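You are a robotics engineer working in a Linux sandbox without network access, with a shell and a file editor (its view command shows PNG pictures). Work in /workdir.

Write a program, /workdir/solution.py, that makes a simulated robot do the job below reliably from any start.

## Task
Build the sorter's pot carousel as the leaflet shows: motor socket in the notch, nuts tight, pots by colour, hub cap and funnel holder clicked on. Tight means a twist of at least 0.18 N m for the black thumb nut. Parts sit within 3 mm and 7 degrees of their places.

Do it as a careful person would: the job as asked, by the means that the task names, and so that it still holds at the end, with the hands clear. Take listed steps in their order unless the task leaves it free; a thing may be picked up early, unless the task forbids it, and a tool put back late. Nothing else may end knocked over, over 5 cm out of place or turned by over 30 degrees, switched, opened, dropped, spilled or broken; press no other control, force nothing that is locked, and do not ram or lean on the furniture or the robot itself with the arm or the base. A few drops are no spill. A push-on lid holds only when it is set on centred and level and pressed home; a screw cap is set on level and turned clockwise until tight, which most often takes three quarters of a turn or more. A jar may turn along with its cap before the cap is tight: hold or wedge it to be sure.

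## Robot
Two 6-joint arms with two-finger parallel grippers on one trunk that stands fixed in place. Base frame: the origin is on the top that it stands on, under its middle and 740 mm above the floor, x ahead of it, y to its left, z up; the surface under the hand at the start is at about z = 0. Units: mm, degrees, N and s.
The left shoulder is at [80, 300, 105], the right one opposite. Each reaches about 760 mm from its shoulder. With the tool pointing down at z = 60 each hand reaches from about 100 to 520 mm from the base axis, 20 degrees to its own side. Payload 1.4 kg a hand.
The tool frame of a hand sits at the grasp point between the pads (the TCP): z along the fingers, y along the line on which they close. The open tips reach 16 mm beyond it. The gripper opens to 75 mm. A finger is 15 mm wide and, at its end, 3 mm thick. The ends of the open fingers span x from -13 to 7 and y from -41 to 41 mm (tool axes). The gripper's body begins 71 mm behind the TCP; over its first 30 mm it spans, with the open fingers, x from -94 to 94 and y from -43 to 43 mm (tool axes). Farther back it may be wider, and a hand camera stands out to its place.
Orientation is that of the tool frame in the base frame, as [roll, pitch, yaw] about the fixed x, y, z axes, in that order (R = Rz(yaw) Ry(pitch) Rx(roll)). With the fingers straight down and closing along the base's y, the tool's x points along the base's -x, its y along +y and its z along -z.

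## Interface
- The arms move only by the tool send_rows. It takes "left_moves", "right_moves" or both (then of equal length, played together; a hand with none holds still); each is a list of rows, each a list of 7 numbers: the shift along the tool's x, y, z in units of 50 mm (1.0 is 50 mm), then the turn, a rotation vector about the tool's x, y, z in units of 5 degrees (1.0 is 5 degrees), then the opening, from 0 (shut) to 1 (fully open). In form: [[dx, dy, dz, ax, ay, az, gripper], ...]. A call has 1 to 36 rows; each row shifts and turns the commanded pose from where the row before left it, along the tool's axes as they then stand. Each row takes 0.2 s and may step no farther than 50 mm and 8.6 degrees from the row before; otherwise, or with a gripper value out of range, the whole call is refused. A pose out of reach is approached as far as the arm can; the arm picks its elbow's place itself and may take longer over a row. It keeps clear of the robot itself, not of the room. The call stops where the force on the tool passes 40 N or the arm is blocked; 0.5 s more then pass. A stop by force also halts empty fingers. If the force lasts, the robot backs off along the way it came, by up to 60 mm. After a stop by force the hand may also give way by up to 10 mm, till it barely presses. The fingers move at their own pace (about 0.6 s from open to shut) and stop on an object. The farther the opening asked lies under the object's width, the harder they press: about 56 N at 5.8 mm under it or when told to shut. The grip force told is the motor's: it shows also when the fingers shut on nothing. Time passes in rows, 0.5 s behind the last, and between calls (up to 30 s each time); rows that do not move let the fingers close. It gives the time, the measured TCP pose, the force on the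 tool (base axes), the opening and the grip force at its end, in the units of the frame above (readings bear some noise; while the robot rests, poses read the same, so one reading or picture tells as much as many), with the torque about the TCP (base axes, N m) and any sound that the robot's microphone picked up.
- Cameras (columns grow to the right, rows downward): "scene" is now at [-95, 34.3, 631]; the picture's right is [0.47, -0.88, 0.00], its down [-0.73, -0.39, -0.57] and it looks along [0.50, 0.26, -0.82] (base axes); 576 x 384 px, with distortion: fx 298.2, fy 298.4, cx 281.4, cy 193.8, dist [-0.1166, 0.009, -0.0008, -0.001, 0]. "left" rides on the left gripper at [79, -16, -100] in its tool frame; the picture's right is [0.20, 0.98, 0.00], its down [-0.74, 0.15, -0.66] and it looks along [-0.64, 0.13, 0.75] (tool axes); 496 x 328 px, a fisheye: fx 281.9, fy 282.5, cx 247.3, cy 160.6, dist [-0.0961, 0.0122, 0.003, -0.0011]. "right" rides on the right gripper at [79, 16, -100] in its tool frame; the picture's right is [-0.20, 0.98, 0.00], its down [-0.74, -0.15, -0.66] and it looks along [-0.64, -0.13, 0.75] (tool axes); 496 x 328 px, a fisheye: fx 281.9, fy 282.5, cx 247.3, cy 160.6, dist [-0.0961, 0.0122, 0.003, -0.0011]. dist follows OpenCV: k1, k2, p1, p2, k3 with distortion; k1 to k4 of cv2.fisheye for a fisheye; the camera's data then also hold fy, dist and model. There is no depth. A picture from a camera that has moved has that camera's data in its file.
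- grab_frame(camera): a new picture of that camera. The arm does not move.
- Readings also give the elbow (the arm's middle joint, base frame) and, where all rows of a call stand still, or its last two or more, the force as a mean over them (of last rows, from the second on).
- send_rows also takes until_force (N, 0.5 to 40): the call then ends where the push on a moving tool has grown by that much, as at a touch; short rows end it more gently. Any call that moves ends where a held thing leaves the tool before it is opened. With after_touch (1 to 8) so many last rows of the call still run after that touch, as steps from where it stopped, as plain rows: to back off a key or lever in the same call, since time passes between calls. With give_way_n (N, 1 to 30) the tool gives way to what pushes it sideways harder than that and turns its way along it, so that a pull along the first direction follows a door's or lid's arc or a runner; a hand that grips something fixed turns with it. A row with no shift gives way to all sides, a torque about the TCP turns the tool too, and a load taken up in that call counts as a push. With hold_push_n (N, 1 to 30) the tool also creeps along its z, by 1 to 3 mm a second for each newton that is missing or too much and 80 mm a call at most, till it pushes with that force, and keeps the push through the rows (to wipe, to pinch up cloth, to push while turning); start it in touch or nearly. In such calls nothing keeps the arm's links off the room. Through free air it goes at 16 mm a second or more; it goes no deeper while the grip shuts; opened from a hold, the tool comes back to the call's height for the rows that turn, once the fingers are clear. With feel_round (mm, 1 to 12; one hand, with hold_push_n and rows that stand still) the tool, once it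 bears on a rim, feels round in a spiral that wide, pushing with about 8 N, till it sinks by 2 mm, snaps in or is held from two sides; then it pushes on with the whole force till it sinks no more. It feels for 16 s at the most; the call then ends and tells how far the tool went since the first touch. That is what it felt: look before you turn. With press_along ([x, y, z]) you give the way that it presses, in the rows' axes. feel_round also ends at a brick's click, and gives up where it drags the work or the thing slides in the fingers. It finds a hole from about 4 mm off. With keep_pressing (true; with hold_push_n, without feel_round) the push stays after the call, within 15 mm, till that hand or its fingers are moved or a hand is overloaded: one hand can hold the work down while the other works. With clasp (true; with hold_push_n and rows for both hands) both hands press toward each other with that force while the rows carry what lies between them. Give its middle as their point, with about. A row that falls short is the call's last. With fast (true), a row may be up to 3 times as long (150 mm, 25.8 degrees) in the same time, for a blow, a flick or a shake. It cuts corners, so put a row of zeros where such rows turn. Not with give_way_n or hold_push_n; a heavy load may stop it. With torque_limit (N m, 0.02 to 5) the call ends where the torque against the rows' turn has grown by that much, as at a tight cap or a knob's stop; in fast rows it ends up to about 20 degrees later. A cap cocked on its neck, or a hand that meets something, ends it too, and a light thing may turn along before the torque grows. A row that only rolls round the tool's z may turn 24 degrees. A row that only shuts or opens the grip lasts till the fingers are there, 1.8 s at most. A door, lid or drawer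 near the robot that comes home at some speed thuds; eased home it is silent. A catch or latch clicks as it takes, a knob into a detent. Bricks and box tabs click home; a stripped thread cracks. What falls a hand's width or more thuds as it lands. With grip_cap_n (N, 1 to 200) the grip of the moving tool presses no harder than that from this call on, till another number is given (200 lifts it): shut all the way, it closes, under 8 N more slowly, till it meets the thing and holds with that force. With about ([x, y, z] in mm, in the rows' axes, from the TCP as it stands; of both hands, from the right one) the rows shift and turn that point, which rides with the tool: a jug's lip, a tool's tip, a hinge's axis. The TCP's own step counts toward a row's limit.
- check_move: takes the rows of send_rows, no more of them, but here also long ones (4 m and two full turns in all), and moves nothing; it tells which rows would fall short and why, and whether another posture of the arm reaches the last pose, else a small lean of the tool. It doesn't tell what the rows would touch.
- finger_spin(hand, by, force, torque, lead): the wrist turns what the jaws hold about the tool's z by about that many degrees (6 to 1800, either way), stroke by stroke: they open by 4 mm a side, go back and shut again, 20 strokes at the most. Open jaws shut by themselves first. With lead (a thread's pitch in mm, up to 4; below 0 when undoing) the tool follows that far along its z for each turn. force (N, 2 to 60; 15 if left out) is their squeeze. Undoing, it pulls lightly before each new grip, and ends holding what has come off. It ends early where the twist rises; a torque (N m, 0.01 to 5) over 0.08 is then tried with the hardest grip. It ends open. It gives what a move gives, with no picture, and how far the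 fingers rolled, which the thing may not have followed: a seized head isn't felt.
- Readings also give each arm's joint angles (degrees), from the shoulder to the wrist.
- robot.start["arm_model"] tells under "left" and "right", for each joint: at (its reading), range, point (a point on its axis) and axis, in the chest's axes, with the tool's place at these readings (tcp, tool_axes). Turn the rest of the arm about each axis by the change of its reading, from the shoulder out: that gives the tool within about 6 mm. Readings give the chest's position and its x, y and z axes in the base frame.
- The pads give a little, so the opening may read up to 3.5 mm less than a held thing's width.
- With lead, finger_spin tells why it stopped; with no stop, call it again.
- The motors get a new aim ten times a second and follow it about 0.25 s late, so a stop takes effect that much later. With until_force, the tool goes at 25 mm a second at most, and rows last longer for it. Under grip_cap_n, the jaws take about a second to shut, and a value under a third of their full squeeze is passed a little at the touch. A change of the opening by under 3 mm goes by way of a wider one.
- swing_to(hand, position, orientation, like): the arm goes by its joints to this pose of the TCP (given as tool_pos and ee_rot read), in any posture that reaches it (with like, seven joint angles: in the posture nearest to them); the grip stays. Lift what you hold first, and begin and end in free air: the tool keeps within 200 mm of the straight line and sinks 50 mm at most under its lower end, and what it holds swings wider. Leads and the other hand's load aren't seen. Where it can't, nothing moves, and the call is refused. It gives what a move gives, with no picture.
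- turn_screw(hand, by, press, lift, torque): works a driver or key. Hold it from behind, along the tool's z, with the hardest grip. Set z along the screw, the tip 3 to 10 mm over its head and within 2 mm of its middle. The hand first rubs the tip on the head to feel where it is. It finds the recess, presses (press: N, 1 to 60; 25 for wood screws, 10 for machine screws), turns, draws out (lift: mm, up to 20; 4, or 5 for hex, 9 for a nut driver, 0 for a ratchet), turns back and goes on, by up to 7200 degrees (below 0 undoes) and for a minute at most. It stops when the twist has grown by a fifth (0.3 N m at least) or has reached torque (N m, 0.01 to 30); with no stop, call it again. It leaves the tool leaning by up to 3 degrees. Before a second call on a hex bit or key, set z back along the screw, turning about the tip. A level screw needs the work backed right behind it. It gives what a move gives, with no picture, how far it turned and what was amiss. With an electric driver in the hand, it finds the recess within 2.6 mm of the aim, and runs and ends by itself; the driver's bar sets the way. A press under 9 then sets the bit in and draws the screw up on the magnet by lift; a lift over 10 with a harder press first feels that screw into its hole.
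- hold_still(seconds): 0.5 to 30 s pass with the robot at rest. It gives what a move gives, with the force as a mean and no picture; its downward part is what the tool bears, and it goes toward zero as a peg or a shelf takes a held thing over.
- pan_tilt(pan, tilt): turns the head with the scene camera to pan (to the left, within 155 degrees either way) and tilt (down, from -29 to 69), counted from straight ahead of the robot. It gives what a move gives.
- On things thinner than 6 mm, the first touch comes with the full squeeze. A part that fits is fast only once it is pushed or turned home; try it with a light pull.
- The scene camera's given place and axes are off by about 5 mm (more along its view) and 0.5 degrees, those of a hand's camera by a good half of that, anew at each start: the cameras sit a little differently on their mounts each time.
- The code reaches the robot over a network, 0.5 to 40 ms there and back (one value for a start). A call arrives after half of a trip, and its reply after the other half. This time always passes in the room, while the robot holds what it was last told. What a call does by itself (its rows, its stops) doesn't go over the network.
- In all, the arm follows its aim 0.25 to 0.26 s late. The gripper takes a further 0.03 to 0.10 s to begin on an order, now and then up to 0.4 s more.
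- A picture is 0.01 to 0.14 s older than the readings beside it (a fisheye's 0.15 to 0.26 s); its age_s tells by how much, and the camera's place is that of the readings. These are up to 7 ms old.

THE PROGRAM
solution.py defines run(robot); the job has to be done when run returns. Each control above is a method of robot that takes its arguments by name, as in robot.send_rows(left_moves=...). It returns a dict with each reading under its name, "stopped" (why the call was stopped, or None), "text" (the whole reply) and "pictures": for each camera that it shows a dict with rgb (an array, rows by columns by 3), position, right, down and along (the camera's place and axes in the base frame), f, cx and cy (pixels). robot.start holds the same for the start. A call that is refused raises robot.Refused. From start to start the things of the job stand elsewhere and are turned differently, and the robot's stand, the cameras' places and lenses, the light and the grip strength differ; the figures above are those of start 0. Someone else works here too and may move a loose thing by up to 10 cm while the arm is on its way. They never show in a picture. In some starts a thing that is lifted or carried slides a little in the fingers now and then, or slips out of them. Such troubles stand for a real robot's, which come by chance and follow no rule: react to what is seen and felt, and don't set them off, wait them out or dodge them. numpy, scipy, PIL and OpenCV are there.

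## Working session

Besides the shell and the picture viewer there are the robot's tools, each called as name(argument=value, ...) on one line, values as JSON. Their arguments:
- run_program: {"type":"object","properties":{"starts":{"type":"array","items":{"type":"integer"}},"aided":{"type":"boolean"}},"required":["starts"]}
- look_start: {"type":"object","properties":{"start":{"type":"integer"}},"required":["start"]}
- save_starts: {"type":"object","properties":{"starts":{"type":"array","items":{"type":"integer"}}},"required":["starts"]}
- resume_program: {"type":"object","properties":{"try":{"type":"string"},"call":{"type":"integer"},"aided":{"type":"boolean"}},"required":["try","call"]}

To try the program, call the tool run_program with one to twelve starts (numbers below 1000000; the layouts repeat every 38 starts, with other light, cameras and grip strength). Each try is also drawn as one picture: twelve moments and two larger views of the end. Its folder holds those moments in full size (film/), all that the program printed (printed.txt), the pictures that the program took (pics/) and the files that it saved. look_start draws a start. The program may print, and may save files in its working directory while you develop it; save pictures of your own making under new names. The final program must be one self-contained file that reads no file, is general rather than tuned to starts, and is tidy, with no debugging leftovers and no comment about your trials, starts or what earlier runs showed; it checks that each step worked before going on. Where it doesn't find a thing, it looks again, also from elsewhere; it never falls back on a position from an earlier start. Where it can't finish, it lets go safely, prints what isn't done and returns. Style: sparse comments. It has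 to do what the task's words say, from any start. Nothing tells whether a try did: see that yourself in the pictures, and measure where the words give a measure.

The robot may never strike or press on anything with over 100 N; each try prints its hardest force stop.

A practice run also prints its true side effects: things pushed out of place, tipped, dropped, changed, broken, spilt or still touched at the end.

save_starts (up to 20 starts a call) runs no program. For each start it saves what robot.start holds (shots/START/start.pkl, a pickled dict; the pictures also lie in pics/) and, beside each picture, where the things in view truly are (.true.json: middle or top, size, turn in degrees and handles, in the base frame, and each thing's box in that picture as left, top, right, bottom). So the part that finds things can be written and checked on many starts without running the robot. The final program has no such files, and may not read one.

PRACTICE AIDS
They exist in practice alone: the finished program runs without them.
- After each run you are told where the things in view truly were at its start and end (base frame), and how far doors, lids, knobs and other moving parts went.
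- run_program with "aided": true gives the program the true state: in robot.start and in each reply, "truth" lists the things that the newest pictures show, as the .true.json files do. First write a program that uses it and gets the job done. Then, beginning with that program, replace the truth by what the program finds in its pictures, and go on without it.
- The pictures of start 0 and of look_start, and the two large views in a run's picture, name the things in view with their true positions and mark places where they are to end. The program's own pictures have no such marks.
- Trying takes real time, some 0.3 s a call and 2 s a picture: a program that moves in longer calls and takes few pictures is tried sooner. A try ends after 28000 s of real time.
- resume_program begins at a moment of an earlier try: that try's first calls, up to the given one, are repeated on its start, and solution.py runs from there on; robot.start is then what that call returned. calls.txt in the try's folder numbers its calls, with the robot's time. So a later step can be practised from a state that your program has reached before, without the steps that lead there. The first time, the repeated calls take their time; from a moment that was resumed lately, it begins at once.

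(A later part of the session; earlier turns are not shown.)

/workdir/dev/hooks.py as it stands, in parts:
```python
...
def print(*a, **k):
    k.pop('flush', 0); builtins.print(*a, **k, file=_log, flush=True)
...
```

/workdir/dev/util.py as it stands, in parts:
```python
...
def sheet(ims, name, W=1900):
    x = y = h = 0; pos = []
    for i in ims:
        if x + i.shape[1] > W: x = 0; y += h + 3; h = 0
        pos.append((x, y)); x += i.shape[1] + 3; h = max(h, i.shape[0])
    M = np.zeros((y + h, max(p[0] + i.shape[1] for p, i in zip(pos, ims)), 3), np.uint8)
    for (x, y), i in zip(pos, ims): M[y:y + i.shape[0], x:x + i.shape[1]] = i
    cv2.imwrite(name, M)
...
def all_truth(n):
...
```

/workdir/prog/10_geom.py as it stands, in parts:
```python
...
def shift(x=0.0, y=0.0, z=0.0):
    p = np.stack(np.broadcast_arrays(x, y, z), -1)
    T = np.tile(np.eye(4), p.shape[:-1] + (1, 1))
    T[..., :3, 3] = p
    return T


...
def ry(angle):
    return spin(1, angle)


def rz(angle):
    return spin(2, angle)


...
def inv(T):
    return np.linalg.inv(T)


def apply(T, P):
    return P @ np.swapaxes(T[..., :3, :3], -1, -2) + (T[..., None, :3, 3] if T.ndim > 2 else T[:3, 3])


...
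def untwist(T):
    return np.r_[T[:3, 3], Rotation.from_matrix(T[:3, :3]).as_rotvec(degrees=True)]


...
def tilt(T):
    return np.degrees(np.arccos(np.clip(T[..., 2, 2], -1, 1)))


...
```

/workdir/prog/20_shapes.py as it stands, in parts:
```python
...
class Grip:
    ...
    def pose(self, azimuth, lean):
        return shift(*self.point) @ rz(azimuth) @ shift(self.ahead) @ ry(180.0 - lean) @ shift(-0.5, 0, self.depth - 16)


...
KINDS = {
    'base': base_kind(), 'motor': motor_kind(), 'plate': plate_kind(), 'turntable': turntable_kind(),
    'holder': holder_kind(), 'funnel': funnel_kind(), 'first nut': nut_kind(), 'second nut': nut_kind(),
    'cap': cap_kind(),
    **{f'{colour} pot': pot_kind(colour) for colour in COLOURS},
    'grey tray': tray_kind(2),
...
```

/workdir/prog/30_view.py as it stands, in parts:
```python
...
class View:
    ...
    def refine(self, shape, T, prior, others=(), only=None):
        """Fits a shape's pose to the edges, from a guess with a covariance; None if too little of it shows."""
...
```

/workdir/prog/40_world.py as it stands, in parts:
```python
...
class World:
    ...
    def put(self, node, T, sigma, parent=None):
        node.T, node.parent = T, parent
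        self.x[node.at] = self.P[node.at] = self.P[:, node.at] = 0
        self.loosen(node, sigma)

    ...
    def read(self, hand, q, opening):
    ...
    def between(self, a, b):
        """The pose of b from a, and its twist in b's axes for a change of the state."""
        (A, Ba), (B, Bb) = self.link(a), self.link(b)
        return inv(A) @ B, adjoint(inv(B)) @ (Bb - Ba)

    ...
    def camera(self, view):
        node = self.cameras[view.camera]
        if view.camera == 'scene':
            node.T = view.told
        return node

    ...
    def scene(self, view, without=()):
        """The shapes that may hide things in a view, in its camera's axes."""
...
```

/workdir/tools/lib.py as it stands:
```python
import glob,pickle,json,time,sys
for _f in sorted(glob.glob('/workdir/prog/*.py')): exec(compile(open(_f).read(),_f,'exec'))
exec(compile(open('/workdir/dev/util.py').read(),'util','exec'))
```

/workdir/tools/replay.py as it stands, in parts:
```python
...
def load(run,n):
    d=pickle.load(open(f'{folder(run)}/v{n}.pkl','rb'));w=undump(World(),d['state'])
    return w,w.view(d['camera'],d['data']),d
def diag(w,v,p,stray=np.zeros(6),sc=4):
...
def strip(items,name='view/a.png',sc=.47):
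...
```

```bash
cd /workdir; cat dev/hooks.py dev/full.py tools/replay.py tools/sum mk go; cat tools/ed.py; ls runs | tail -20
```

```text
import traceback, builtins
_log = open('log.txt', 'w')
def print(*a, **k):
    k.pop('flush', 0); builtins.print(*a, **k, file=_log, flush=True)
class Spy:
    def __init__(s, robot): s.r, s.n, s.start, s.Refused, s.truth, s.last, s.raw, s.t = robot, 0, robot.start, robot.Refused, {}, None, None, 0
    def __getattr__(s, name):
        f = getattr(s.r, name)
        def call(**kw):
            s.n += 1; r = f(**kw); s.last = r; s.t = r.get('time', s.t)
            extra = [l for l in r['text'].split('\n') if not l.startswith(('left_', 'right_', 'time', 'chest', 'head pan', 'left joints allow', 'right joints allow')) and l.strip()]
            extra = [l for l in extra if not l.startswith('stops so far')]
            if extra and name not in ('grab_frame', 'check_move'): print('   TEXT', s.n, name, ' | '.join(extra)[:200])
            if name == 'grab_frame': s.truth = true_poses(r.get('truth')); s.raw = r.get('truth')
            return r
        return call
def dump(job):
    w = job.world; nm = lambda p: p if p is None or isinstance(p, str) else ('@' + p.name)
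    nodes = lambda d: {k: (n.T, nm(n.parent), n.sure) for k, n in d.items()}
    return dict(x=w.x.copy(), P=w.P.copy(), q=dict(w.q), opening=dict(w.opening), parts=nodes(w.parts), cameras=nodes(w.cameras), feet=nodes(w.feet), hands=list(w.hands),
                arms={h: (a.aim, a.bias, a.opening, a.adrift) for h, a in job.arms.items()}, fv=job.finger_views, n=job.robot.n, done=list(job.done), cam=job.view and job.view.camera)
def undump(w, d, job=None):
    w.x, w.P, w.q, w.opening, w.hands = d['x'].copy(), d['P'].copy(), dict(d['q']), dict(d['opening']), d.get('hands', list(SIDE))
    for g in ('parts', 'cameras', 'feet'):
        for k, (T, p, sure) in d[g].items():
            n = getattr(w, g)[k]; n.T, n.sure = T, sure; n.parent = w.parts[p[1:]] if p and p[0] == '@' else p
    if job:
        for h, v in d['arms'].items(): a = job.arms[h]; a.aim, a.bias, a.opening, a.adrift = v
        job.finger_views = d['fv']; job.robot.n = d['n']; job.done = d['done']
    return w
def checkpoint(job, tag):
    pickle.dump(dump(job), open(f'ck{job.robot.n}.pkl', 'wb')); print(f'CK {job.robot.n} {tag}  t={job.robot.t:.0f} cpu={time.process_time():.0f} real={time.time() - T0:.0f}')
def _trace(job, *a): print(f'[{job.robot.n}]', *[np.round(x, 2) if isinstance(x, (float, tuple)) else x for x in a], flush=True)
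Body.trace, Body.mark, T0 = _trace, checkpoint, time.time()
_look, _find = Body.look, find
LAST = {}
def picture(job, camera):
    data = job.robot.grab_frame(camera=camera)['pictures'][camera]
    pickle.dump(dict(state={**dump(job), 'P': job.world.P.astype(np.float64)}, camera=camera, data=data, truth=job.robot.raw), open(f'v{job.robot.n}.pkl', 'wb'))
    LAST['job'] = job
    return job.world.view(camera, data)
def look(job, hand, *wanted, **k):
    seen = _look(job, hand, *wanted, **k); w = job.world
    print(f'  look {job.robot.n} {hand[0]}', ', '.join(f'{p.name.replace(" ", "")[:6].upper() if p in wanted else p.name.replace(" ", "")[:6]} {s:.2f}' for p, s in seen.items() if s or p in wanted))
    cv2.imwrite(f'o{job.robot.n:03d}.jpg', overlay(w, job.view, 2, str(job.robot.n), [p for p in w.known() if seen.get(p) or p in wanted]))
    return seen
def find(world, views, part, *a, **k):
    r = _find(world, views, part, *a, **k)
    print('  find', part.name, views[0].camera, r and f'{apply(world.pose(part), part.kind.shape.middle).round()} yaw {heading(world.pose(part)):.0f} tilt {tilt(world.pose(part)):.0f}')
    return r
Body.picture, Body.look = picture, look
def resume(robot, run, start, n):
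    import glob
    f = f'/workdir/runs/{run:03d}_start{start}'
    job = Job(Spy(robot)); d = pickle.load(open((glob.glob(f'{f}/ck{n}.pkl') + glob.glob(f'{f}/v{n}.pkl'))[0], 'rb'))
    undump(job.world, d.get('state', d), job); job.view = type('V', (), dict(camera=d.get('state', d)['cam']))(); return job
_run = run
def run(robot):
    try: _run(Spy(robot))
    except Exception: print(traceback.format_exc())
exec(open('/workdir/tools/lib.py').read())
src=open('/workdir/dev/hooks.py').read();exec(src[src.index('def dump'):src.index('def checkpoint')])
def folder(run): return glob.glob(f'/workdir/runs/{run[0]:03d}_start{run[1]}' if isinstance(run,tuple) else f'/workdir/runs/{run:03d}_*')[0]
def load(run,n):
    d=pickle.load(open(f'{folder(run)}/v{n}.pkl','rb'));w=undump(World(),d['state'])
    return w,w.view(d['camera'],d['data']),d
def diag(w,v,p,stray=np.zeros(6),sc=4):
    T,B=w.between(w.camera(v),p);R=np.kron(np.eye(2),p.T[:3,:3])
    others=w.scene(v,[p])
    f=v.refine(p.kind.shape,T,B@w.P@B.T+R.T@np.diag(np.square(stray))@R+.02*np.eye(6),others)
    if f is None: print(p.name,'not in view');return np.zeros((9,9,3),np.uint8)
    P,al,pa=v.outline(p.kind.shape,f.T,others);uv,n,J=v.traces(f.T,P,al);d,s,keyed=v.match(uv,n,pa,.8)
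    hit=ramp(np.abs(d),1.8,.8)*ramp(s,.08,.3)
    print(p.name,f'score {f.score:.2f} surprise {f.surprise:.1f} n {f.count}',untwist(inv(T)@f.T),{PAINTS[a]+'/'+PAINTS[b]:(int(m.sum()),round(float(hit[m].mean()),2)) for a,b in {tuple(sorted(x)) for x in pa} for m in [(np.sort(pa,1)==(a,b)).all(1)]})
    lo=np.maximum(uv.min(0)-12,0).astype(int);hi=(uv.max(0)+12).astype(int);sc=min(sc*2,max(2,int(800/max(hi-lo))))
    im=cv2.resize(bright(v.rgb)[lo[1]:hi[1],lo[0]:hi[0]],None,fx=sc,fy=sc,interpolation=cv2.INTER_CUBIC)
    for u,h in zip(uv,hit): cv2.circle(im,tuple((((u-lo+.5)*sc-.5)*16).astype(int)),20,(0,int(255*h),int(255*(1-h))),-1,cv2.LINE_AA,4)
    return im
if __name__=='__main__' and len(sys.argv)>3:
    ims=[]
    for n in sys.argv[2].split(','):
        w,v,d=load(int(sys.argv[1]),int(n))
        ims+=[diag(w,v,w.parts[k],eval(sys.argv[4]) if len(sys.argv)>4 else np.zeros(6)) for k in sys.argv[3].split(',')]
    sheet(ims,'view/a.png',1700)
def ck(run,n): return undump(World(),pickle.load(open(f'{folder(run)}/ck{n}.pkl','rb')))
def views(run,ns,name='view/a.png',sc=.62):
    sheet([cv2.resize(cv2.imread(f'{folder(run)}/o{n:03d}.jpg'),None,fx=sc,fy=sc,interpolation=cv2.INTER_AREA) for n in ns],name)
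def strip(items,name='view/a.png',sc=.47):
    import re
    ims=[]
    for r,ns in items:
        have=sorted(int(re.findall(r'o(\d+)\.jpg',f)[-1]) for f in glob.glob(folder(r)+'/o*.jpg'))
        for n in ns:
            n=min(have,key=lambda k:abs(k-n));i=cv2.resize(cv2.imread(f'{folder(r)}/o{n:03d}.jpg'),None,fx=sc,fy=sc,interpolation=cv2.INTER_AREA)
            cv2.putText(i,f'{r[1]}:{n}',(3,i.shape[0]-6),0,.6,(0,0,0),4);cv2.putText(i,f'{r[1]}:{n}',(3,i.shape[0]-6),0,.6,(0,255,255),1);ims.append(i)
    sheet(ims,name)
#!/bin/bash
# tools/sum RUN : one block per start
for d in /workdir/runs/$(printf %03d $1)_*; do echo "== ${d##*/}"; python3 - $d <<'P'
import sys,re
out=[];last=None
for l in open(sys.argv[1]+'/log.txt'):
    l=l.rstrip()
    if l.startswith('CK'): m=re.match(r'CK (\d+) (.*?)  t=(\d+) cpu=(\d+) real=(\d+)',l); out.append(f'{m[2].replace(" ","")[:4]}@{m[1]}/{m[3]}s'+(f' cpu{m[4]} real{m[5]}' if m[2]=='end' else ''))
    elif 'TROUBLE' in l or l.startswith(('Stopped','Not done','The ','Traceback')) or 'Error' in l: out.append('\n   '+l[:130]+'\n  ')
    elif ' leg ' in l and (l.endswith('True') or 'right' in l): out.append('('+l.split()[-2][0].upper()+'+'*l.endswith('True')+')')
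    elif 'TEXT' in l and ('left the tool' in l or 'thud' in l or 'passed its limit' in l or 'short' in l or 'crack' in l): out.append('\n   '+l.strip()[:140]+'\n  ')
print('  ',' '.join(out).replace('\n   \n','\n').replace('\n  \n','\n'))
P
done
#!/bin/bash
# ./mk  -> final ; ./mk NAME -> with dev hooks and dev/NAME.py
cd /workdir
if [ -z "$1" ]; then cat prog/*.py | grep -vE "^ *self\.(trace|mark)\(" > solution.py; else (cat prog/*.py dev/util.py; for n in "$@"; do echo; cat dev/$n.py; done) > solution.py; fi
python3 -c "import ast;ast.parse(open('solution.py').read())" && wc -l solution.py
#!/bin/bash
# ./go RUN CALL [NAME] : dev build that resumes
cd /workdir; ./mk hooks ${3:-e4}; echo "RUN, CALL = $1, $2" >> solution.py
def sub(f,a,b):
    f='/workdir/'+f; s=open(f).read(); assert s.count(a)==1,(f,a[:60],s.count(a)); open(f,'w').write(s.replace(a,b))
def between(f,a,z,b):
    """replace from the start of a up to (not including) z"""
    f='/workdir/'+f; s=open(f).read(); assert s.count(a)==1,(f,a,s.count(a)); i=s.index(a); j=s.index(z,i+len(a)) if z else len(s); open(f,'w').write(s[:i]+b+s[j:])
023_start38
023_start39
023_start40
023_start43
024_start47
024_start55
024_start62
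024_start71
025_start19
025_start28
025_start31
025_start33
026_start41
026_start45
026_start52
026_start54
026_start57
026_start62
026_start66
026_start69
```

```bash
cd /workdir; tools/sum 26 | cut -c1-420 | head -90; grep -n "CK" runs/026_start45/log.txt | tail -4
```

```text
== 026_start41
   moto@20/36s (R) plat@48/115s (R) firs@85/186s (R) seco@211/501s (R) turn@277/680s cap@338/804s (R) blue@368/867s (R) gree@399/937s yell@471/1082s redp@500/1141s (R) hold@531/1207s (R) funn@558/1257s (R) end@589/1318s cpu102 real1884 
   The carousel is built.
  
== 026_start45
   moto@20/30s plat@47/110s firs@88/194s seco@206/502s (R+) 
   [293] TROUBLE the second nut does not go in
   [370] TROUBLE the second nut does not go in
   [374] TROUBLE the left arm was stopped
   [447] TROUBLE the second nut does not go in
   [525] TROUBLE the second nut does not go in
   [605] TROUBLE the second nut does not go in
   [676] TROUBLE the second nut does not go in
   [756] TROUBLE the second nut does not go in
   turn@858/1846s cap@886/1896s 
   [890] TROUBLE the cap is not where it was
   [936] TROUBLE the cap is not where it was
   blue@965/2047s gree@990/2097s yell@1016/2148s redp@1041/2191s hold@1066/2236s 
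   [1099] TROUBLE the holder does not sit in its place
   [1113] TROUBLE the holder cannot be set down as it is held
   funn@1149/2391s 
   [1175] TROUBLE the fingers missed the funnel
   [1179] TROUBLE the funnel is not where it was
   [1280] TROUBLE the funnel is nowhere to be seen
   [1394] TROUBLE the funnel is nowhere to be seen
   [1509] TROUBLE the funnel is nowhere to be seen
   [1623] TROUBLE the funnel is nowhere to be seen
   [1674] TROUBLE the funnel is not where it was
   [1788] TROUBLE the funnel is nowhere to be seen
   [1839] TROUBLE no grasp brings the funnel to its place
   [1839] TROUBLE no grasp brings the funnel to its place
   [1839] TROUBLE no grasp brings the funnel to its place
   [1839] TROUBLE no grasp brings the funnel to its place
   [1839] TROUBLE no grasp brings the funnel to its place
   Stopped: the funnel could not be mounted (no grasp brings the funnel to its place).
   Not done: funnel.
  
== 026_start52
   moto@20/30s plat@55/122s (R+) firs@114/258s seco@238/589s 
   [314] TROUBLE the second nut does not go in
   turn@423/1013s cap@447/1056s blue@471/1095s gree@520/1196s yell@547/1247s redp@576/1302s hold@603/1356s (R+) 
   [636] TROUBLE the holder cannot be set down as it is held
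   funn@670/1486s end@702/1557s cpu125 real2327 
   The carousel is built.
  
== 026_start54
   moto@20/31s (R) plat@52/133s (R) firs@84/191s (R) seco@212/518s (R) turn@281/705s cap@309/761s (R) blue@342/829s (R) gree@370/885s yell@416/976s redp@440/1021s (R) 
   [444] TROUBLE a pose is out of reach
   (R) 
   [446] TROUBLE the red pot is not where it was
   (R) hold@482/1101s (R) funn@535/1202s (R) end@561/1251s cpu104 real1869 
   The carousel is built.
  
== 026_start57
   moto@20/31s plat@50/129s firs@83/190s 
   [112] TROUBLE the base is not where it was
   [124] TROUBLE the base is not where it was
   [157] TROUBLE the first nut does not sit in its place
   seco@270/631s turn@343/800s cap@370/850s blue@397/906s gree@428/964s yell@456/1021s redp@483/1070s hold@510/1123s funn@539/1175s end@570/1243s cpu99 real1917 
   The carousel is built.
  
== 026_start62
   moto@20/30s plat@48/120s (R+) 
   TEXT 73 send_rows right hand out of reach, approached as far as the arm can: row 11 (row 11: the arm would meet the other arm; short by 12.0
   [73] TROUBLE the right arm was stopped
   firs@107/259s seco@225/562s 
   [241] TROUBLE the base is not where it was
   [246] TROUBLE the base is not where it was
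   TEXT 250 send_rows heard: thud | stopped in row 18 (left hand): the held thing left the tool; the commanded pose is now the measured one
   [250] TROUBLE the second nut is not where it was
   [264] TROUBLE the second nut is not where it was
   [275] TROUBLE the second nut is not where it was
   [284] TROUBLE no grasp brings the second nut to its place
   [284] TROUBLE no grasp brings the second nut to its place
   [284] TROUBLE no grasp brings the second nut to its place
   [284] TROUBLE no grasp brings the second nut to its place
   [284] TROUBLE no grasp brings the second nut to its place
   [284] TROUBLE no grasp brings the second nut to its place
   [284] TROUBLE no grasp brings the second nut to its place
   [284] TROUBLE no grasp brings the second nut to its place
   [284] TROUBLE no grasp brings the second nut to its place
   Stopped: the second nut could not be mounted (no grasp brings the second nut to its place).
   Not done: second nut, turntable, cap, blue pot, green pot, yellow pot, red pot, holder, funnel.
  
== 026_start66
   moto@20/30s plat@48/122s firs@81/185s seco@189/472s turn@277/672s cap@306/728s 
   [310] TROUBLE the cap is not where it was
   blue@339/782s gree@363/828s yell@389/877s redp@415/924s hold@444/984s funn@469/1027s end@502/1104s cpu96 real1693 
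   The carousel is built.
  
590:CK 1016 yellow pot  t=2148 cpu=139 real=3158
604:CK 1041 red pot  t=2191 cpu=142 real=3206
618:CK 1066 holder  t=2236 cpu=145 real=3256
662:CK 1149 funnel  t=2391 cpu=154 real=3448
```

```bash
cd /workdir; awk '/CK .* holder/{f=1} f{print; n++} n>125{exit}' runs/026_start45/log.txt | cut -c1-190
```

```text
CK 1066 holder  t=2236 cpu=145 real=3256
[1066] leg holder left False
  look 1068 l HOLDER 0.94, funnel 0.82
  look 1070 l HOLDER 0.93, funnel 0.88
  look 1074 l HOLDER 0.83, funnel 0.85
[1078] gripped 52.6 53.6
  look 1080 l HOLDER 0.90
  look 1082 l BASE 0.84, HOLDER 0.92, redpot 0.80, yellow 0.84
  look 1084 l BASE 0.82, turnta 0.95, HOLDER 0.91, redpot 0.68, yellow 0.66, cap 0.63
  look 1089 l BASE 0.81, turnta 0.96, HOLDER 0.90, redpot 0.65, yellow 0.70, cap 0.68
[1089] gate 15.3 [0 0] [ 1.04  0.65  7.22 -1.83  0.68 -0.05]
[1091] press 5.6 [ 0.08 -0.47  3.15] False
[1092] press 11.2 [-1.12  0.13 -3.86] False
[1093] press 16.8 [-1.72 -0.07 -8.33] False
[1094] press 22.4 [ -1.71   0.9  -11.95] False
[1095] press 28.0 [ -2.53   0.53 -15.95] False
  look 1099 l BASE 0.67, turnta 0.95, HOLDER 0.50, redpot 0.68, yellow 0.70, cap 0.73
[1099] released 0.5 [ 2.22  2.52  0.97  1.87  2.03 -1.09]
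[1099] TROUBLE the holder does not sit in its place
[1099] leg holder left False
  look 1101 l turnta 0.93, HOLDER 0.98, redpot 0.76, yellow 0.78, greenp 0.83, cap 0.95
  look 1103 l base 0.70, turnta 0.86, HOLDER 0.94, redpot 0.75, bluepo 0.77, greenp 0.88, cap 0.97
  look 1107 l base 0.79, turnta 0.85, HOLDER 0.88, redpot 0.75, bluepo 0.80, yellow 0.63, greenp 0.82, cap 0.95
[1111] gripped 21.2 22
  look 1113 l base 0.86, turnta 0.89, HOLDER 0.93, redpot 0.74, bluepo 0.81, yellow 0.63, greenp 0.86, cap 0.95
[1113] TROUBLE the holder cannot be set down as it is held
  look 1116 l turnta 0.93, HOLDER 0.96
  look 1121 l base 0.85, turnta 0.73, HOLDER 0.92
[1121] leg holder left False
  look 1123 l turnta 0.86, HOLDER 0.97, yellow 0.65
  look 1125 l base 0.81, turnta 0.74, HOLDER 0.92
  look 1129 l base 0.93, turnta 0.90, HOLDER 0.82
[1130] gripped 20.9 22
  look 1132 l base 0.97, turnta 0.83, HOLDER 0.96
  look 1134 l BASE 0.80, HOLDER 0.97, turnta 0.94, redpot 0.79, bluepo 0.82, yellow 0.78, greenp 0.78, cap 1.00
  look 1136 l BASE 0.88, turnta 0.92, HOLDER 0.92, redpot 0.78, bluepo 0.77, yellow 0.73, greenp 0.85, cap 0.94
  look 1141 l BASE 0.90, turnta 0.89, HOLDER 0.95, redpot 0.77, bluepo 0.80, yellow 0.67, greenp 0.86, cap 0.90
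[1141] gate 15.3 [0 0] [-0.35  0.25 10.7  -0.93  1.05 -0.24]
[1143] press 5.6 [-0.66  0.27  4.67] False
[1144] press 11.2 [-0.87  0.19  2.94] False
   TEXT 1145 send_rows heard: snap
[1145] press 16.8 [-1.27  0.18 -1.55] True
  look 1149 l BASE 0.67, turnta 0.88, HOLDER 0.97, redpot 0.73, bluepo 0.79, yellow 0.73, greenp 0.87, cap 0.90
[1149] released 0.97 [-0.32  0.47 -0.02 -0.1   0.53 -0.05]
CK 1149 funnel  t=2391 cpu=154 real=3448
  look 1152 r FUNNEL 0.62
  find funnel right [ 466. -166.   25.] yaw -169 tilt 69
[1152] leg funnel left False
  look 1156 l FUNNEL 0.67
  find funnel left [ 465. -162.   23.] yaw -152 tilt 65
  look 1160 r FUNNEL 0.50
  find funnel right [ 467. -168.   24.] yaw -177 tilt 67
[1160] leg funnel left False
  look 1164 l FUNNEL 0.71
  find funnel left [ 467. -170.   23.] yaw 169 tilt 67
  look 1166 l FUNNEL 0.69
  find funnel left False
  look 1170 l FUNNEL 0.70
[1174] gripped 0.0 48
[1175] TROUBLE the fingers missed the funnel
[1177] leg funnel left False
  look 1179 l FUNNEL 0.00
  find funnel left False
[1179] TROUBLE the funnel is not where it was
  look 1181 l 
  find funnel left False
  find funnel scene False
  find funnel scene False
  find funnel scene False
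  find funnel scene False
  find funnel scene False
  find funnel scene False
  look 1199 r 
  find funnel right False
  find funnel right False
  look 1201 r 
  find funnel right False
  find funnel right False
  look 1203 r 
  find funnel right False
  find funnel right False
  look 1205 r 
  find funnel right False
  find funnel right False
  look 1207 r 
  find funnel right False
  find funnel right False
  look 1209 r 
  find funnel right False
  find funnel right False
  look 1211 r 
  find funnel right False
  find funnel right False
  look 1214 l base 0.72
  find funnel left False
  find funnel left False
  look 1216 l 
  find funnel left False
  find funnel left False
  look 1219 r 
  find funnel right False
  find funnel right False
  look 1221 r 
  find funnel right False
  find funnel right False
  look 1223 r 
  find funnel right False
  find funnel right False
  look 1226 l yellow 0.84
  find funnel left False
  find funnel left False
  look 1228 l base 0.79, turnta 0.83, greenp 0.67, bluepo 0.65, cap 0.86
  find funnel left False
  find funnel left False
  look 1231 r 
  find funnel right False
  find funnel right False
  look 1235 l 
  find funnel left False
  find funnel left False
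  look 1237 l base 0.74, turnta 0.81, holder 0.98, bluepo 0.77, redpot 0.66, cap 0.69
  find funnel left False
  find funnel left False
  look 1239 l 
  find funnel left False
  find funnel left False
```

```bash
cd /workdir; export OMP_NUM_THREADS=1 OPENBLAS_NUM_THREADS=1; cat > /tmp/a.py <<'E'
exec(open('/workdir/tools/replay.py').read().split("if __name__")[0]); exec('def ck'+open('/workdir/tools/replay.py').read().split("def ck")[1])
strip([((26,45),[1152,1156,1160,1164,1166,1170,1179,1099])],sc=.55)
E
python3 /tmp/a.py; cat > tools/rp.py <<'E'
_s=open('/workdir/tools/replay.py').read(); exec(_s.split("if __name__")[0]); exec('def ck'+_s.split("def ck")[1])
E
python3 - <<'E'
exec(open('/workdir/tools/rp.py').read())
t=all_truth(45%38)
print(t.keys() if hasattr(t,'keys') else type(t))
for n in (7,9,11,26,29,24,30,17):
    t=all_truth(n); 
    k=[x for x in t if 'funnel' in x and 'holder' not in x]
    print(n,[(x,t[x] if not hasattr(t[x],'shape') else np.round(np.r_[t[x][:3,3],t[x][:3,2]],2)) for x in k])
E
```

```text
dict_keys(['base', 'motor', 'plate', 'turntable', 'red pot', 'yellow pot', 'green pot', 'blue pot', 'funnel', 'cap', 'holder', 'basket', 'grey tray', 'first nut', 'second nut', 'white tray', 'leaflet'])
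7 [('funnel', array([ 451.34, -170.65,   17.28,    0.51,    0.81,    0.29]))]
9 [('funnel', array([ 518.92, -126.09,   13.28,   -0.08,   -0.95,    0.29]))]
11 [('funnel', array([ 364.05, -103.92,   12.2 ,    0.3 ,   -0.83,    0.47]))]
26 [('funnel', array([ 509.64, -343.35,    8.2 ,   -0.72,   -0.51,    0.47]))]
29 [('funnel', array([ 504.42, -241.41,    8.2 ,    0.37,    0.8 ,    0.47]))]
24 [('funnel', array([ 576., -156.,   46.,    0.,    0.,   -1.]))]
30 [('funnel', array([571., -19.,  46.,  -0.,   0.,  -1.]))]
17 [('funnel', array([ 392.15, -234.45,    5.22,    0.12,    0.06,    0.99]))]
```

View /workdir/view/a.png

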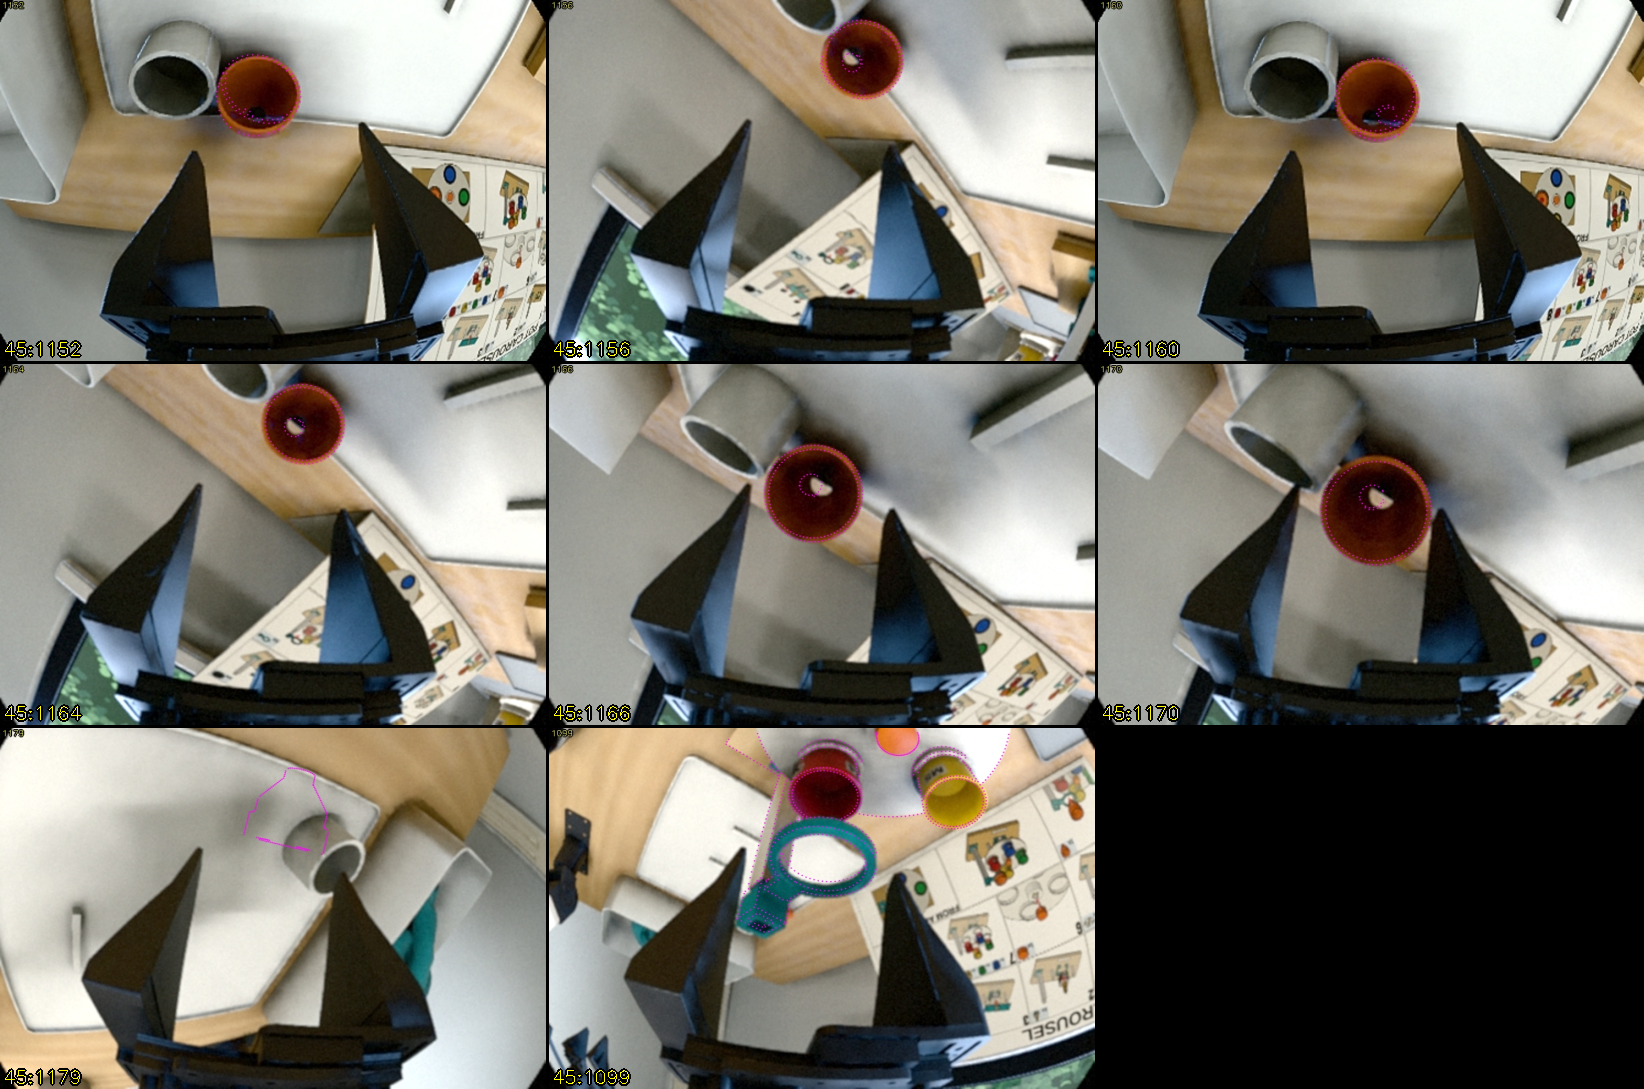

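```bash
cd /workdir; export OMP_NUM_THREADS=1 OPENBLAS_NUM_THREADS=1; grep -E "^ *11(6[6-9]|7[0-7])\b" runs/026_start45/calls.txt | cut -c1-220; python3 - <<'E'
exec(open('/workdir/tools/rp.py').read())
np.set_printoptions(precision=1,suppress=True)
ims=[]
for n in (1152,1156,1160,1164,1166,1170):
    w,v,d=load((26,45),n); f=w.parts['funnel']
    print(n,'hand',untwist(w.pose(v.camera))[:3],w.pose(v.camera)[:3,2].round(2),'funnel',apply(w.pose(f),f.kind.shape.middle),w.pose(f)[:3,2].round(2), 'in hand',untwist(w.between(v.camera,f)[0]@shift(0,0,39.5)))
    if n in (1152,1166,1170): ims.append(diag(w,v,f,np.array([3,3,3,8,8,8.])))
print(w.pose(w.parts['white tray']).round(1))
sheet(ims,'view/a.png',1700)
E
ls runs/026_start45/ | grep -v "^[ov][0-9]" | head -30
```

```text
1166 2446.1 s grab_frame
1167 2450.3 s send_rows
1168 2453.1 s send_rows
1169 2455.8 s send_rows
1170 2455.8 s grab_frame
1171 2458.9 s send_rows
1172 2461.7 s send_rows
1173 2464.4 s send_rows
1174 2465.7 s send_rows
1175 2467.1 s send_rows
1176 2468.6 s send_rows
1177 2469.9 s send_rows
1152 hand [ 432.9 -164.9   95.5] [ 0.2  0.1 -1. ] funnel [ 464.8 -151.7   24. ] [-0.8  0.5  0.3] in hand [  -5.2   13.4   71.  -122.1  -41.3  -67.4]
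funnel score 0.56 surprise 17.2 n 358 [ -3.3   8.6  -5.  -21.7  -1.4  -0.2] {'orange/plain': (119, 0.64), 'orange/orange': (198, 0.44), 'none/orange': (50, 0.6)}
1156 hand [ 414.6 -165.4  104. ] [ 0.8 -0.1 -0.7] funnel [ 465.5 -166.3   24.5] [-0.9 -0.2  0.4] in hand [ 24.8  20.7  75.3 164.2  44.1  35. ]
1160 hand [ 434.1 -176.4   93.3] [ 0.2  0.1 -1. ] funnel [ 465.1 -162.    22.7] [-0.8 -0.4  0.4] in hand [ -1.9   2.   66.3 162.1 -11.2  75.2]
1164 hand [ 417.4 -159.7  100.9] [ 0.7 -0.1 -0.7] funnel [ 466.7 -167.5   24.2] [-0.9 -0.1  0.4] in hand [ 22.3  14.7  74.  164.7  43.7  35.2]
1166 hand [ 429.1 -159.7   50.7] [ 0.7 -0.2 -0.7] funnel [ 467.4 -170.3   23.3] [-0.9  0.1  0.4] in hand [ -1.9  -2.4  32.4 164.9  43.3  35.5]
funnel score 0.84 surprise 6.5 n 375 [ 3.3 -6.7  0.4 -8.8 -6.5  0.4] {'orange/plain': (61, 0.62), 'orange/orange': (182, 0.76), 'none/orange': (131, 0.99)}
1170 hand [ 444.7 -167.9   40.9] [ 0.7 -0.2 -0.7] funnel [ 467.9 -170.1   23.2] [-0.9  0.1  0.4] in hand [  1.2   2.6  13.6 164.   44.4  34.8]
funnel score 0.88 surprise 6.5 n 436 [ 4.3 -6.   1.  -7.5 -6.2  1.4] {'none/orange': (145, 1.0), 'orange/plain': (68, 0.65), 'orange/orange': (215, 0.86)}
[[   1.    -0.     0.   349.5]
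 [   0.     1.    -0.  -132.6]
 [  -0.     0.     1.     0.7]
 [   0.     0.     0.     1. ]]
calls.txt
ck1016.pkl
ck1041.pkl
ck1066.pkl
ck1149.pkl
ck20.pkl
ck206.pkl
ck47.pkl
ck858.pkl
ck88.pkl
ck886.pkl
ck965.pkl
ck990.pkl
film
film.png
log.txt
pics
printed.txt
solution.py
```

```bash
cd /workdir; export OMP_NUM_THREADS=1 OPENBLAS_NUM_THREADS=1; python3 - <<'E'
exec(open('/workdir/tools/rp.py').read())
np.set_printoptions(precision=2,suppress=True)
ims=[]
for n in (1152,1156,1160,1164,1166,1170):
    w,v,d=load((26,45),n); f=w.parts['funnel']; cam=w.pose(w.camera(v))
    best=None
    for yaw in (150,180,210):
      for lean in (35,50,65):
        T=shift(467,-168,24)@rz(yaw)@ry(lean)@shift(0,0,-23)
        fit=v.refine(f.kind.shape,inv(cam)@T,np.diag(np.array([5,5,5,10,10,1.])**2),w.scene(v,[f]))
        if fit and (best is None or fit.score>best.score): best=fit
    T=cam@best.T
    print(n,round(best.score,2),'mid',apply(T,f.kind.shape.middle),'mouth',apply(T,np.array([0,0,46.])),'axis',T[:3,2],'tilt',tilt(T).round(1),'low',apply(T,f.kind.shape.points)[:,2].min().round(1),'cam',cam[:3,3].round())
    if n in(1152,1170):
        w.put(f,T,[.5]*6); ims.append(diag(w,v,f))
        print(inv(w.pose(v.camera))@T@shift(0,0,39.5))
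sheet(ims,'view/a.png',1700)
E
```

```text
1152 0.8 mid [ 465.01 -168.16   22.11] mouth [ 445.05 -170.23   33.34] axis [-0.87 -0.09  0.49] tilt 60.8 low 3.0 cam [ 332. -187.  169.]
funnel score 0.79 surprise 0.0 n 388 [ 0.01  0.    0.04 -0.02  0.05 -0.02] {'orange/plain': (127, 0.87), 'orange/orange': (203, 0.86), 'none/orange': (59, 0.57)}
[[  0.67   0.28   0.69   2.75]
 [  0.19  -0.96   0.21 -10.5 ]
 [  0.72  -0.01  -0.7   67.  ]
 [  0.     0.     0.     1.  ]]
1156 0.76 mid [ 465.4  -168.47   22.56] mouth [ 445.14 -170.19   33.32] axis [-0.88 -0.07  0.47] tilt 62.1 low 3.5 cam [ 299. -215.  130.]
1160 0.81 mid [ 464.   -166.43   21.14] mouth [ 446.28 -170.45   35.23] axis [-0.77 -0.17  0.61] tilt 52.2 low -0.1 cam [ 333. -198.  167.]
1164 0.82 mid [ 465.68 -168.53   22.51] mouth [ 445.46 -170.24   33.34] axis [-0.88 -0.07  0.47] tilt 61.9 low 3.5 cam [ 298. -196.  131.]
1166 0.85 mid [ 467.49 -167.04   22.96] mouth [ 447.38 -168.84   33.98] axis [-0.87 -0.08  0.48] tilt 61.4 low 4.0 cam [ 305. -174.   79.]
1170 0.89 mid [ 466.78 -166.8    22.26] mouth [ 446.63 -168.57   33.22] axis [-0.88 -0.08  0.48] tilt 61.6 low 3.3 cam [ 320. -185.   69.]
funnel score 0.89 surprise 0.0 n 437 [-0.02 -0.01 -0.02 -0.    0.01  0.  ] {'none/orange': (145, 1.0), 'orange/plain': (71, 0.68), 'orange/orange': (214, 0.86)}
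[[ 0.88  0.29  0.38  1.06]
 [ 0.38 -0.91 -0.17  3.27]
 [ 0.29  0.3  -0.91 12.77]
 [ 0.    0.    0.    1.  ]]
```

```bash
cd /workdir; for d in runs/026_*; do echo $d $(stat -c '%y' $d/v2.pkl $d/log.txt 2>/dev/null| cut -c12-19); done; grep -h "find funnel" runs/026_start45/log.txt | head -3; grep -n "funnel 0" runs/026_start45/log.txt | head -20 | cut -c1-120; ls runs/026_start45/film | head -20
```

```text
runs/026_start41 02:28:01
runs/026_start45 03:23:37
runs/026_start52 02:34:47
runs/026_start54 02:27:46
runs/026_start57 02:27:58
runs/026_start62 02:12:25
runs/026_start66 02:24:14
runs/026_start69 02:29:04
  find funnel scene [ 466. -153.   23.] yaw 155 tilt 76
  find funnel right [ 466. -166.   25.] yaw -169 tilt 69
  find funnel left [ 465. -162.   23.] yaw -152 tilt 65
42:  look 49 l PLATE 0.91, holder 0.95, funnel 0.77, firstn 0.95, second 0.87
43:  look 51 l PLATE 0.93, holder 0.97, funnel 0.68, firstn 0.73, second 0.91
44:  look 55 l PLATE 0.96, holder 0.97, funnel 0.69, firstn 0.77, second 0.93
46:  look 59 l PLATE 0.92, holder 0.97, funnel 0.73, firstn 0.77, second 0.83
63:  look 92 l base 0.98, holder 0.88, funnel 0.65, FIRSTN 0.94, second 0.96
66:  look 101 l base 0.96, holder 0.88, FIRSTN 0.85, funnel 0.70, second 0.79
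160:  look 221 r holder 0.97, funnel 0.75, SECOND 0.71
161:  look 226 r base 0.84, holder 0.92, funnel 0.81, SECOND 0.63
164:  look 229 l holder 0.93, funnel 0.66, SECOND 0.87
168:  look 236 l base 0.95, holder 0.87, funnel 0.60, SECOND 0.74
203:  look 312 l base 0.98, holder 0.97, funnel 0.80, SECOND 0.81, cap 1.00
530:  look 925 r holder 0.98, funnel 0.82
536:  look 931 r holder 0.96, funnel 0.82
620:  look 1068 l HOLDER 0.94, funnel 0.82
621:  look 1070 l HOLDER 0.93, funnel 0.88
622:  look 1074 l HOLDER 0.83, funnel 0.85
1161:  look 1693 r funnel 0.65
00_0s.png
01_318s.png
02_1207s.png
03_1920s.png
04_2518s.png
05_3040s.png
06_3363s.png
07_3679s.png
08_3817s.png
09_3827s.png
10_4122s.png
11_4285s.png
```

```bash
cd /workdir; export OMP_NUM_THREADS=1 OPENBLAS_NUM_THREADS=1; python3 - <<'E'
exec(open('/workdir/tools/rp.py').read())
np.set_printoptions(precision=2,suppress=True)
ims=[]
for n in (49,59,92,221,236,312,925,1068):
    w,v,d=load((26,45),n); f=w.parts['funnel']; cam=w.pose(w.camera(v))
    best=None
    for yaw in range(0,360,30):
      for lean in (62,73):
        T=shift(464,-160,24)@rz(yaw)@ry(lean)@shift(0,0,-23)
        fit=v.refine(f.kind.shape,inv(cam)@T,np.diag(np.array([6,6,6,10,10,1.])**2),w.scene(v,[f]))
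        if fit and fit.count and (best is None or fit.score>best.score): best=fit
    T=cam@best.T
    print(n,round(best.score,2),'mid',apply(T,f.kind.shape.middle),'axis',T[:3,2],'tilt',tilt(T).round(1),'low',apply(T,f.kind.shape.points)[:,2].min().round(1))
E
```

```text
49 0.79 mid [ 466.74 -150.5    21.69] axis [-0.88  0.39  0.27] tilt 74.6 low 0.9
59 0.74 mid [ 465.12 -152.29   23.67] axis [-0.84  0.45  0.29] tilt 73.4 low 3.1
92 0.76 mid [ 464.99 -156.64   23.32] axis [0.   0.9  0.44] tilt 64.1 low 3.9
221 0.77 mid [ 464.22 -153.34   21.76] axis [-0.83  0.49  0.28] tilt 73.9 low 1.1
236 0.77 mid [ 459.86 -159.4    20.16] axis [0.79 0.58 0.21] tilt 78.1 low -1.6
312 0.83 mid [ 457.83 -159.48   20.14] axis [-0.1   0.97  0.21] tilt 78.0 low -1.6
925 0.84 mid [ 465.1  -153.53   23.29] axis [-0.83  0.49  0.26] tilt 74.9 low 2.3
1068 0.82 mid [ 464.02 -153.07   22.88] axis [-0.85  0.45  0.29] tilt 72.9 low 2.4
```

```bash
cd /workdir; export OMP_NUM_THREADS=1 OPENBLAS_NUM_THREADS=1; grep -h started runs/026*/log.txt | tr '\n' ' '; python3 - <<'E'
exec(open('/workdir/tools/rp.py').read())
np.set_printoptions(precision=1,suppress=True)
for n in range(38):
    t=all_truth(n); W=inv(t['white tray'])
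    for k in ('first nut','second nut','cap','holder','plate','funnel'):
        T=W@t[k]; m=apply(T,KINDS[k].shape.middle)
        edge=np.abs(m[:2])-(140,145)
        if tilt(T)>2 or (k.endswith('nut') and abs(edge.max())<16): print(n,k,'origin',T[:3,3],'mid',m,'out',edge.max().round(1),'tilt',tilt(T).round(1),'axis',(T[:3,2]*10))
E
grep -E "^\[(22[5-9]|23[0-9]|24[0-2])\]|look (22[5-9]|23[0-9]|24[0-2]) " runs/026_start62/log.txt | cut -c1-160
```

```text
[113] started 4 [236] started 12 [112] started 4 [802] started 12 [149] started 3 [370] started 12 [106] started 2 [235] started 12 [154] started 5 [181] started 3 [290] started 8 [129] started 2 [101] started 4 [222] started 12 [130] started 2 [283] started 12 3 second nut origin [-126.  -94.    5.] mid [-126.  -94.   12.] out -14.0 tilt 0.0 axis [ 0.  0. 10.]
7 funnel origin [101.3 -37.7  17.3] mid [113. -19.  24.] out -27.0 tilt 73.0 axis [5.1 8.1 2.9]
9 first nut origin [-149.  -18.    2.] mid [-149.  -18.    9.] out 9.0 tilt 0.0 axis [ 0.  0. 10.]
9 funnel origin [168.9 -93.1  13.3] mid [ 167. -115.   20.] out 27.0 tilt 73.0 axis [-0.8 -9.5  2.9]
11 funnel origin [ 14.1 -70.9  12.2] mid [ 21. -90.  23.] out -55.0 tilt 62.0 axis [ 3.  -8.3  4.7]
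14 first nut origin [-127.3  -17.2    5. ] mid [-127.3  -17.2   12. ] out -12.7 tilt 0.0 axis [ 0.  0. 10.]
  look 225 l BASE 0.80, plate 0.88, motor 0.74, FIRSTN 0.86, cap 1.00
[225] tight [-0.    0.01  0.06  0.   -0.   -0.  ]
[225] leg second nut left False
  look 229 l SECOND 0.85
  look 231 l SECOND 0.79
  look 235 l SECOND 0.68
[237] gripped 24.2 25.5
  look 239 l SECOND 0.62
  look 241 l BASE 0.00, SECOND 0.00
[241] TROUBLE the base is not where it wasTraceback (most recent call last):
  File "<stdin>", line 6, in <module>
KeyError: 'second nut'
```

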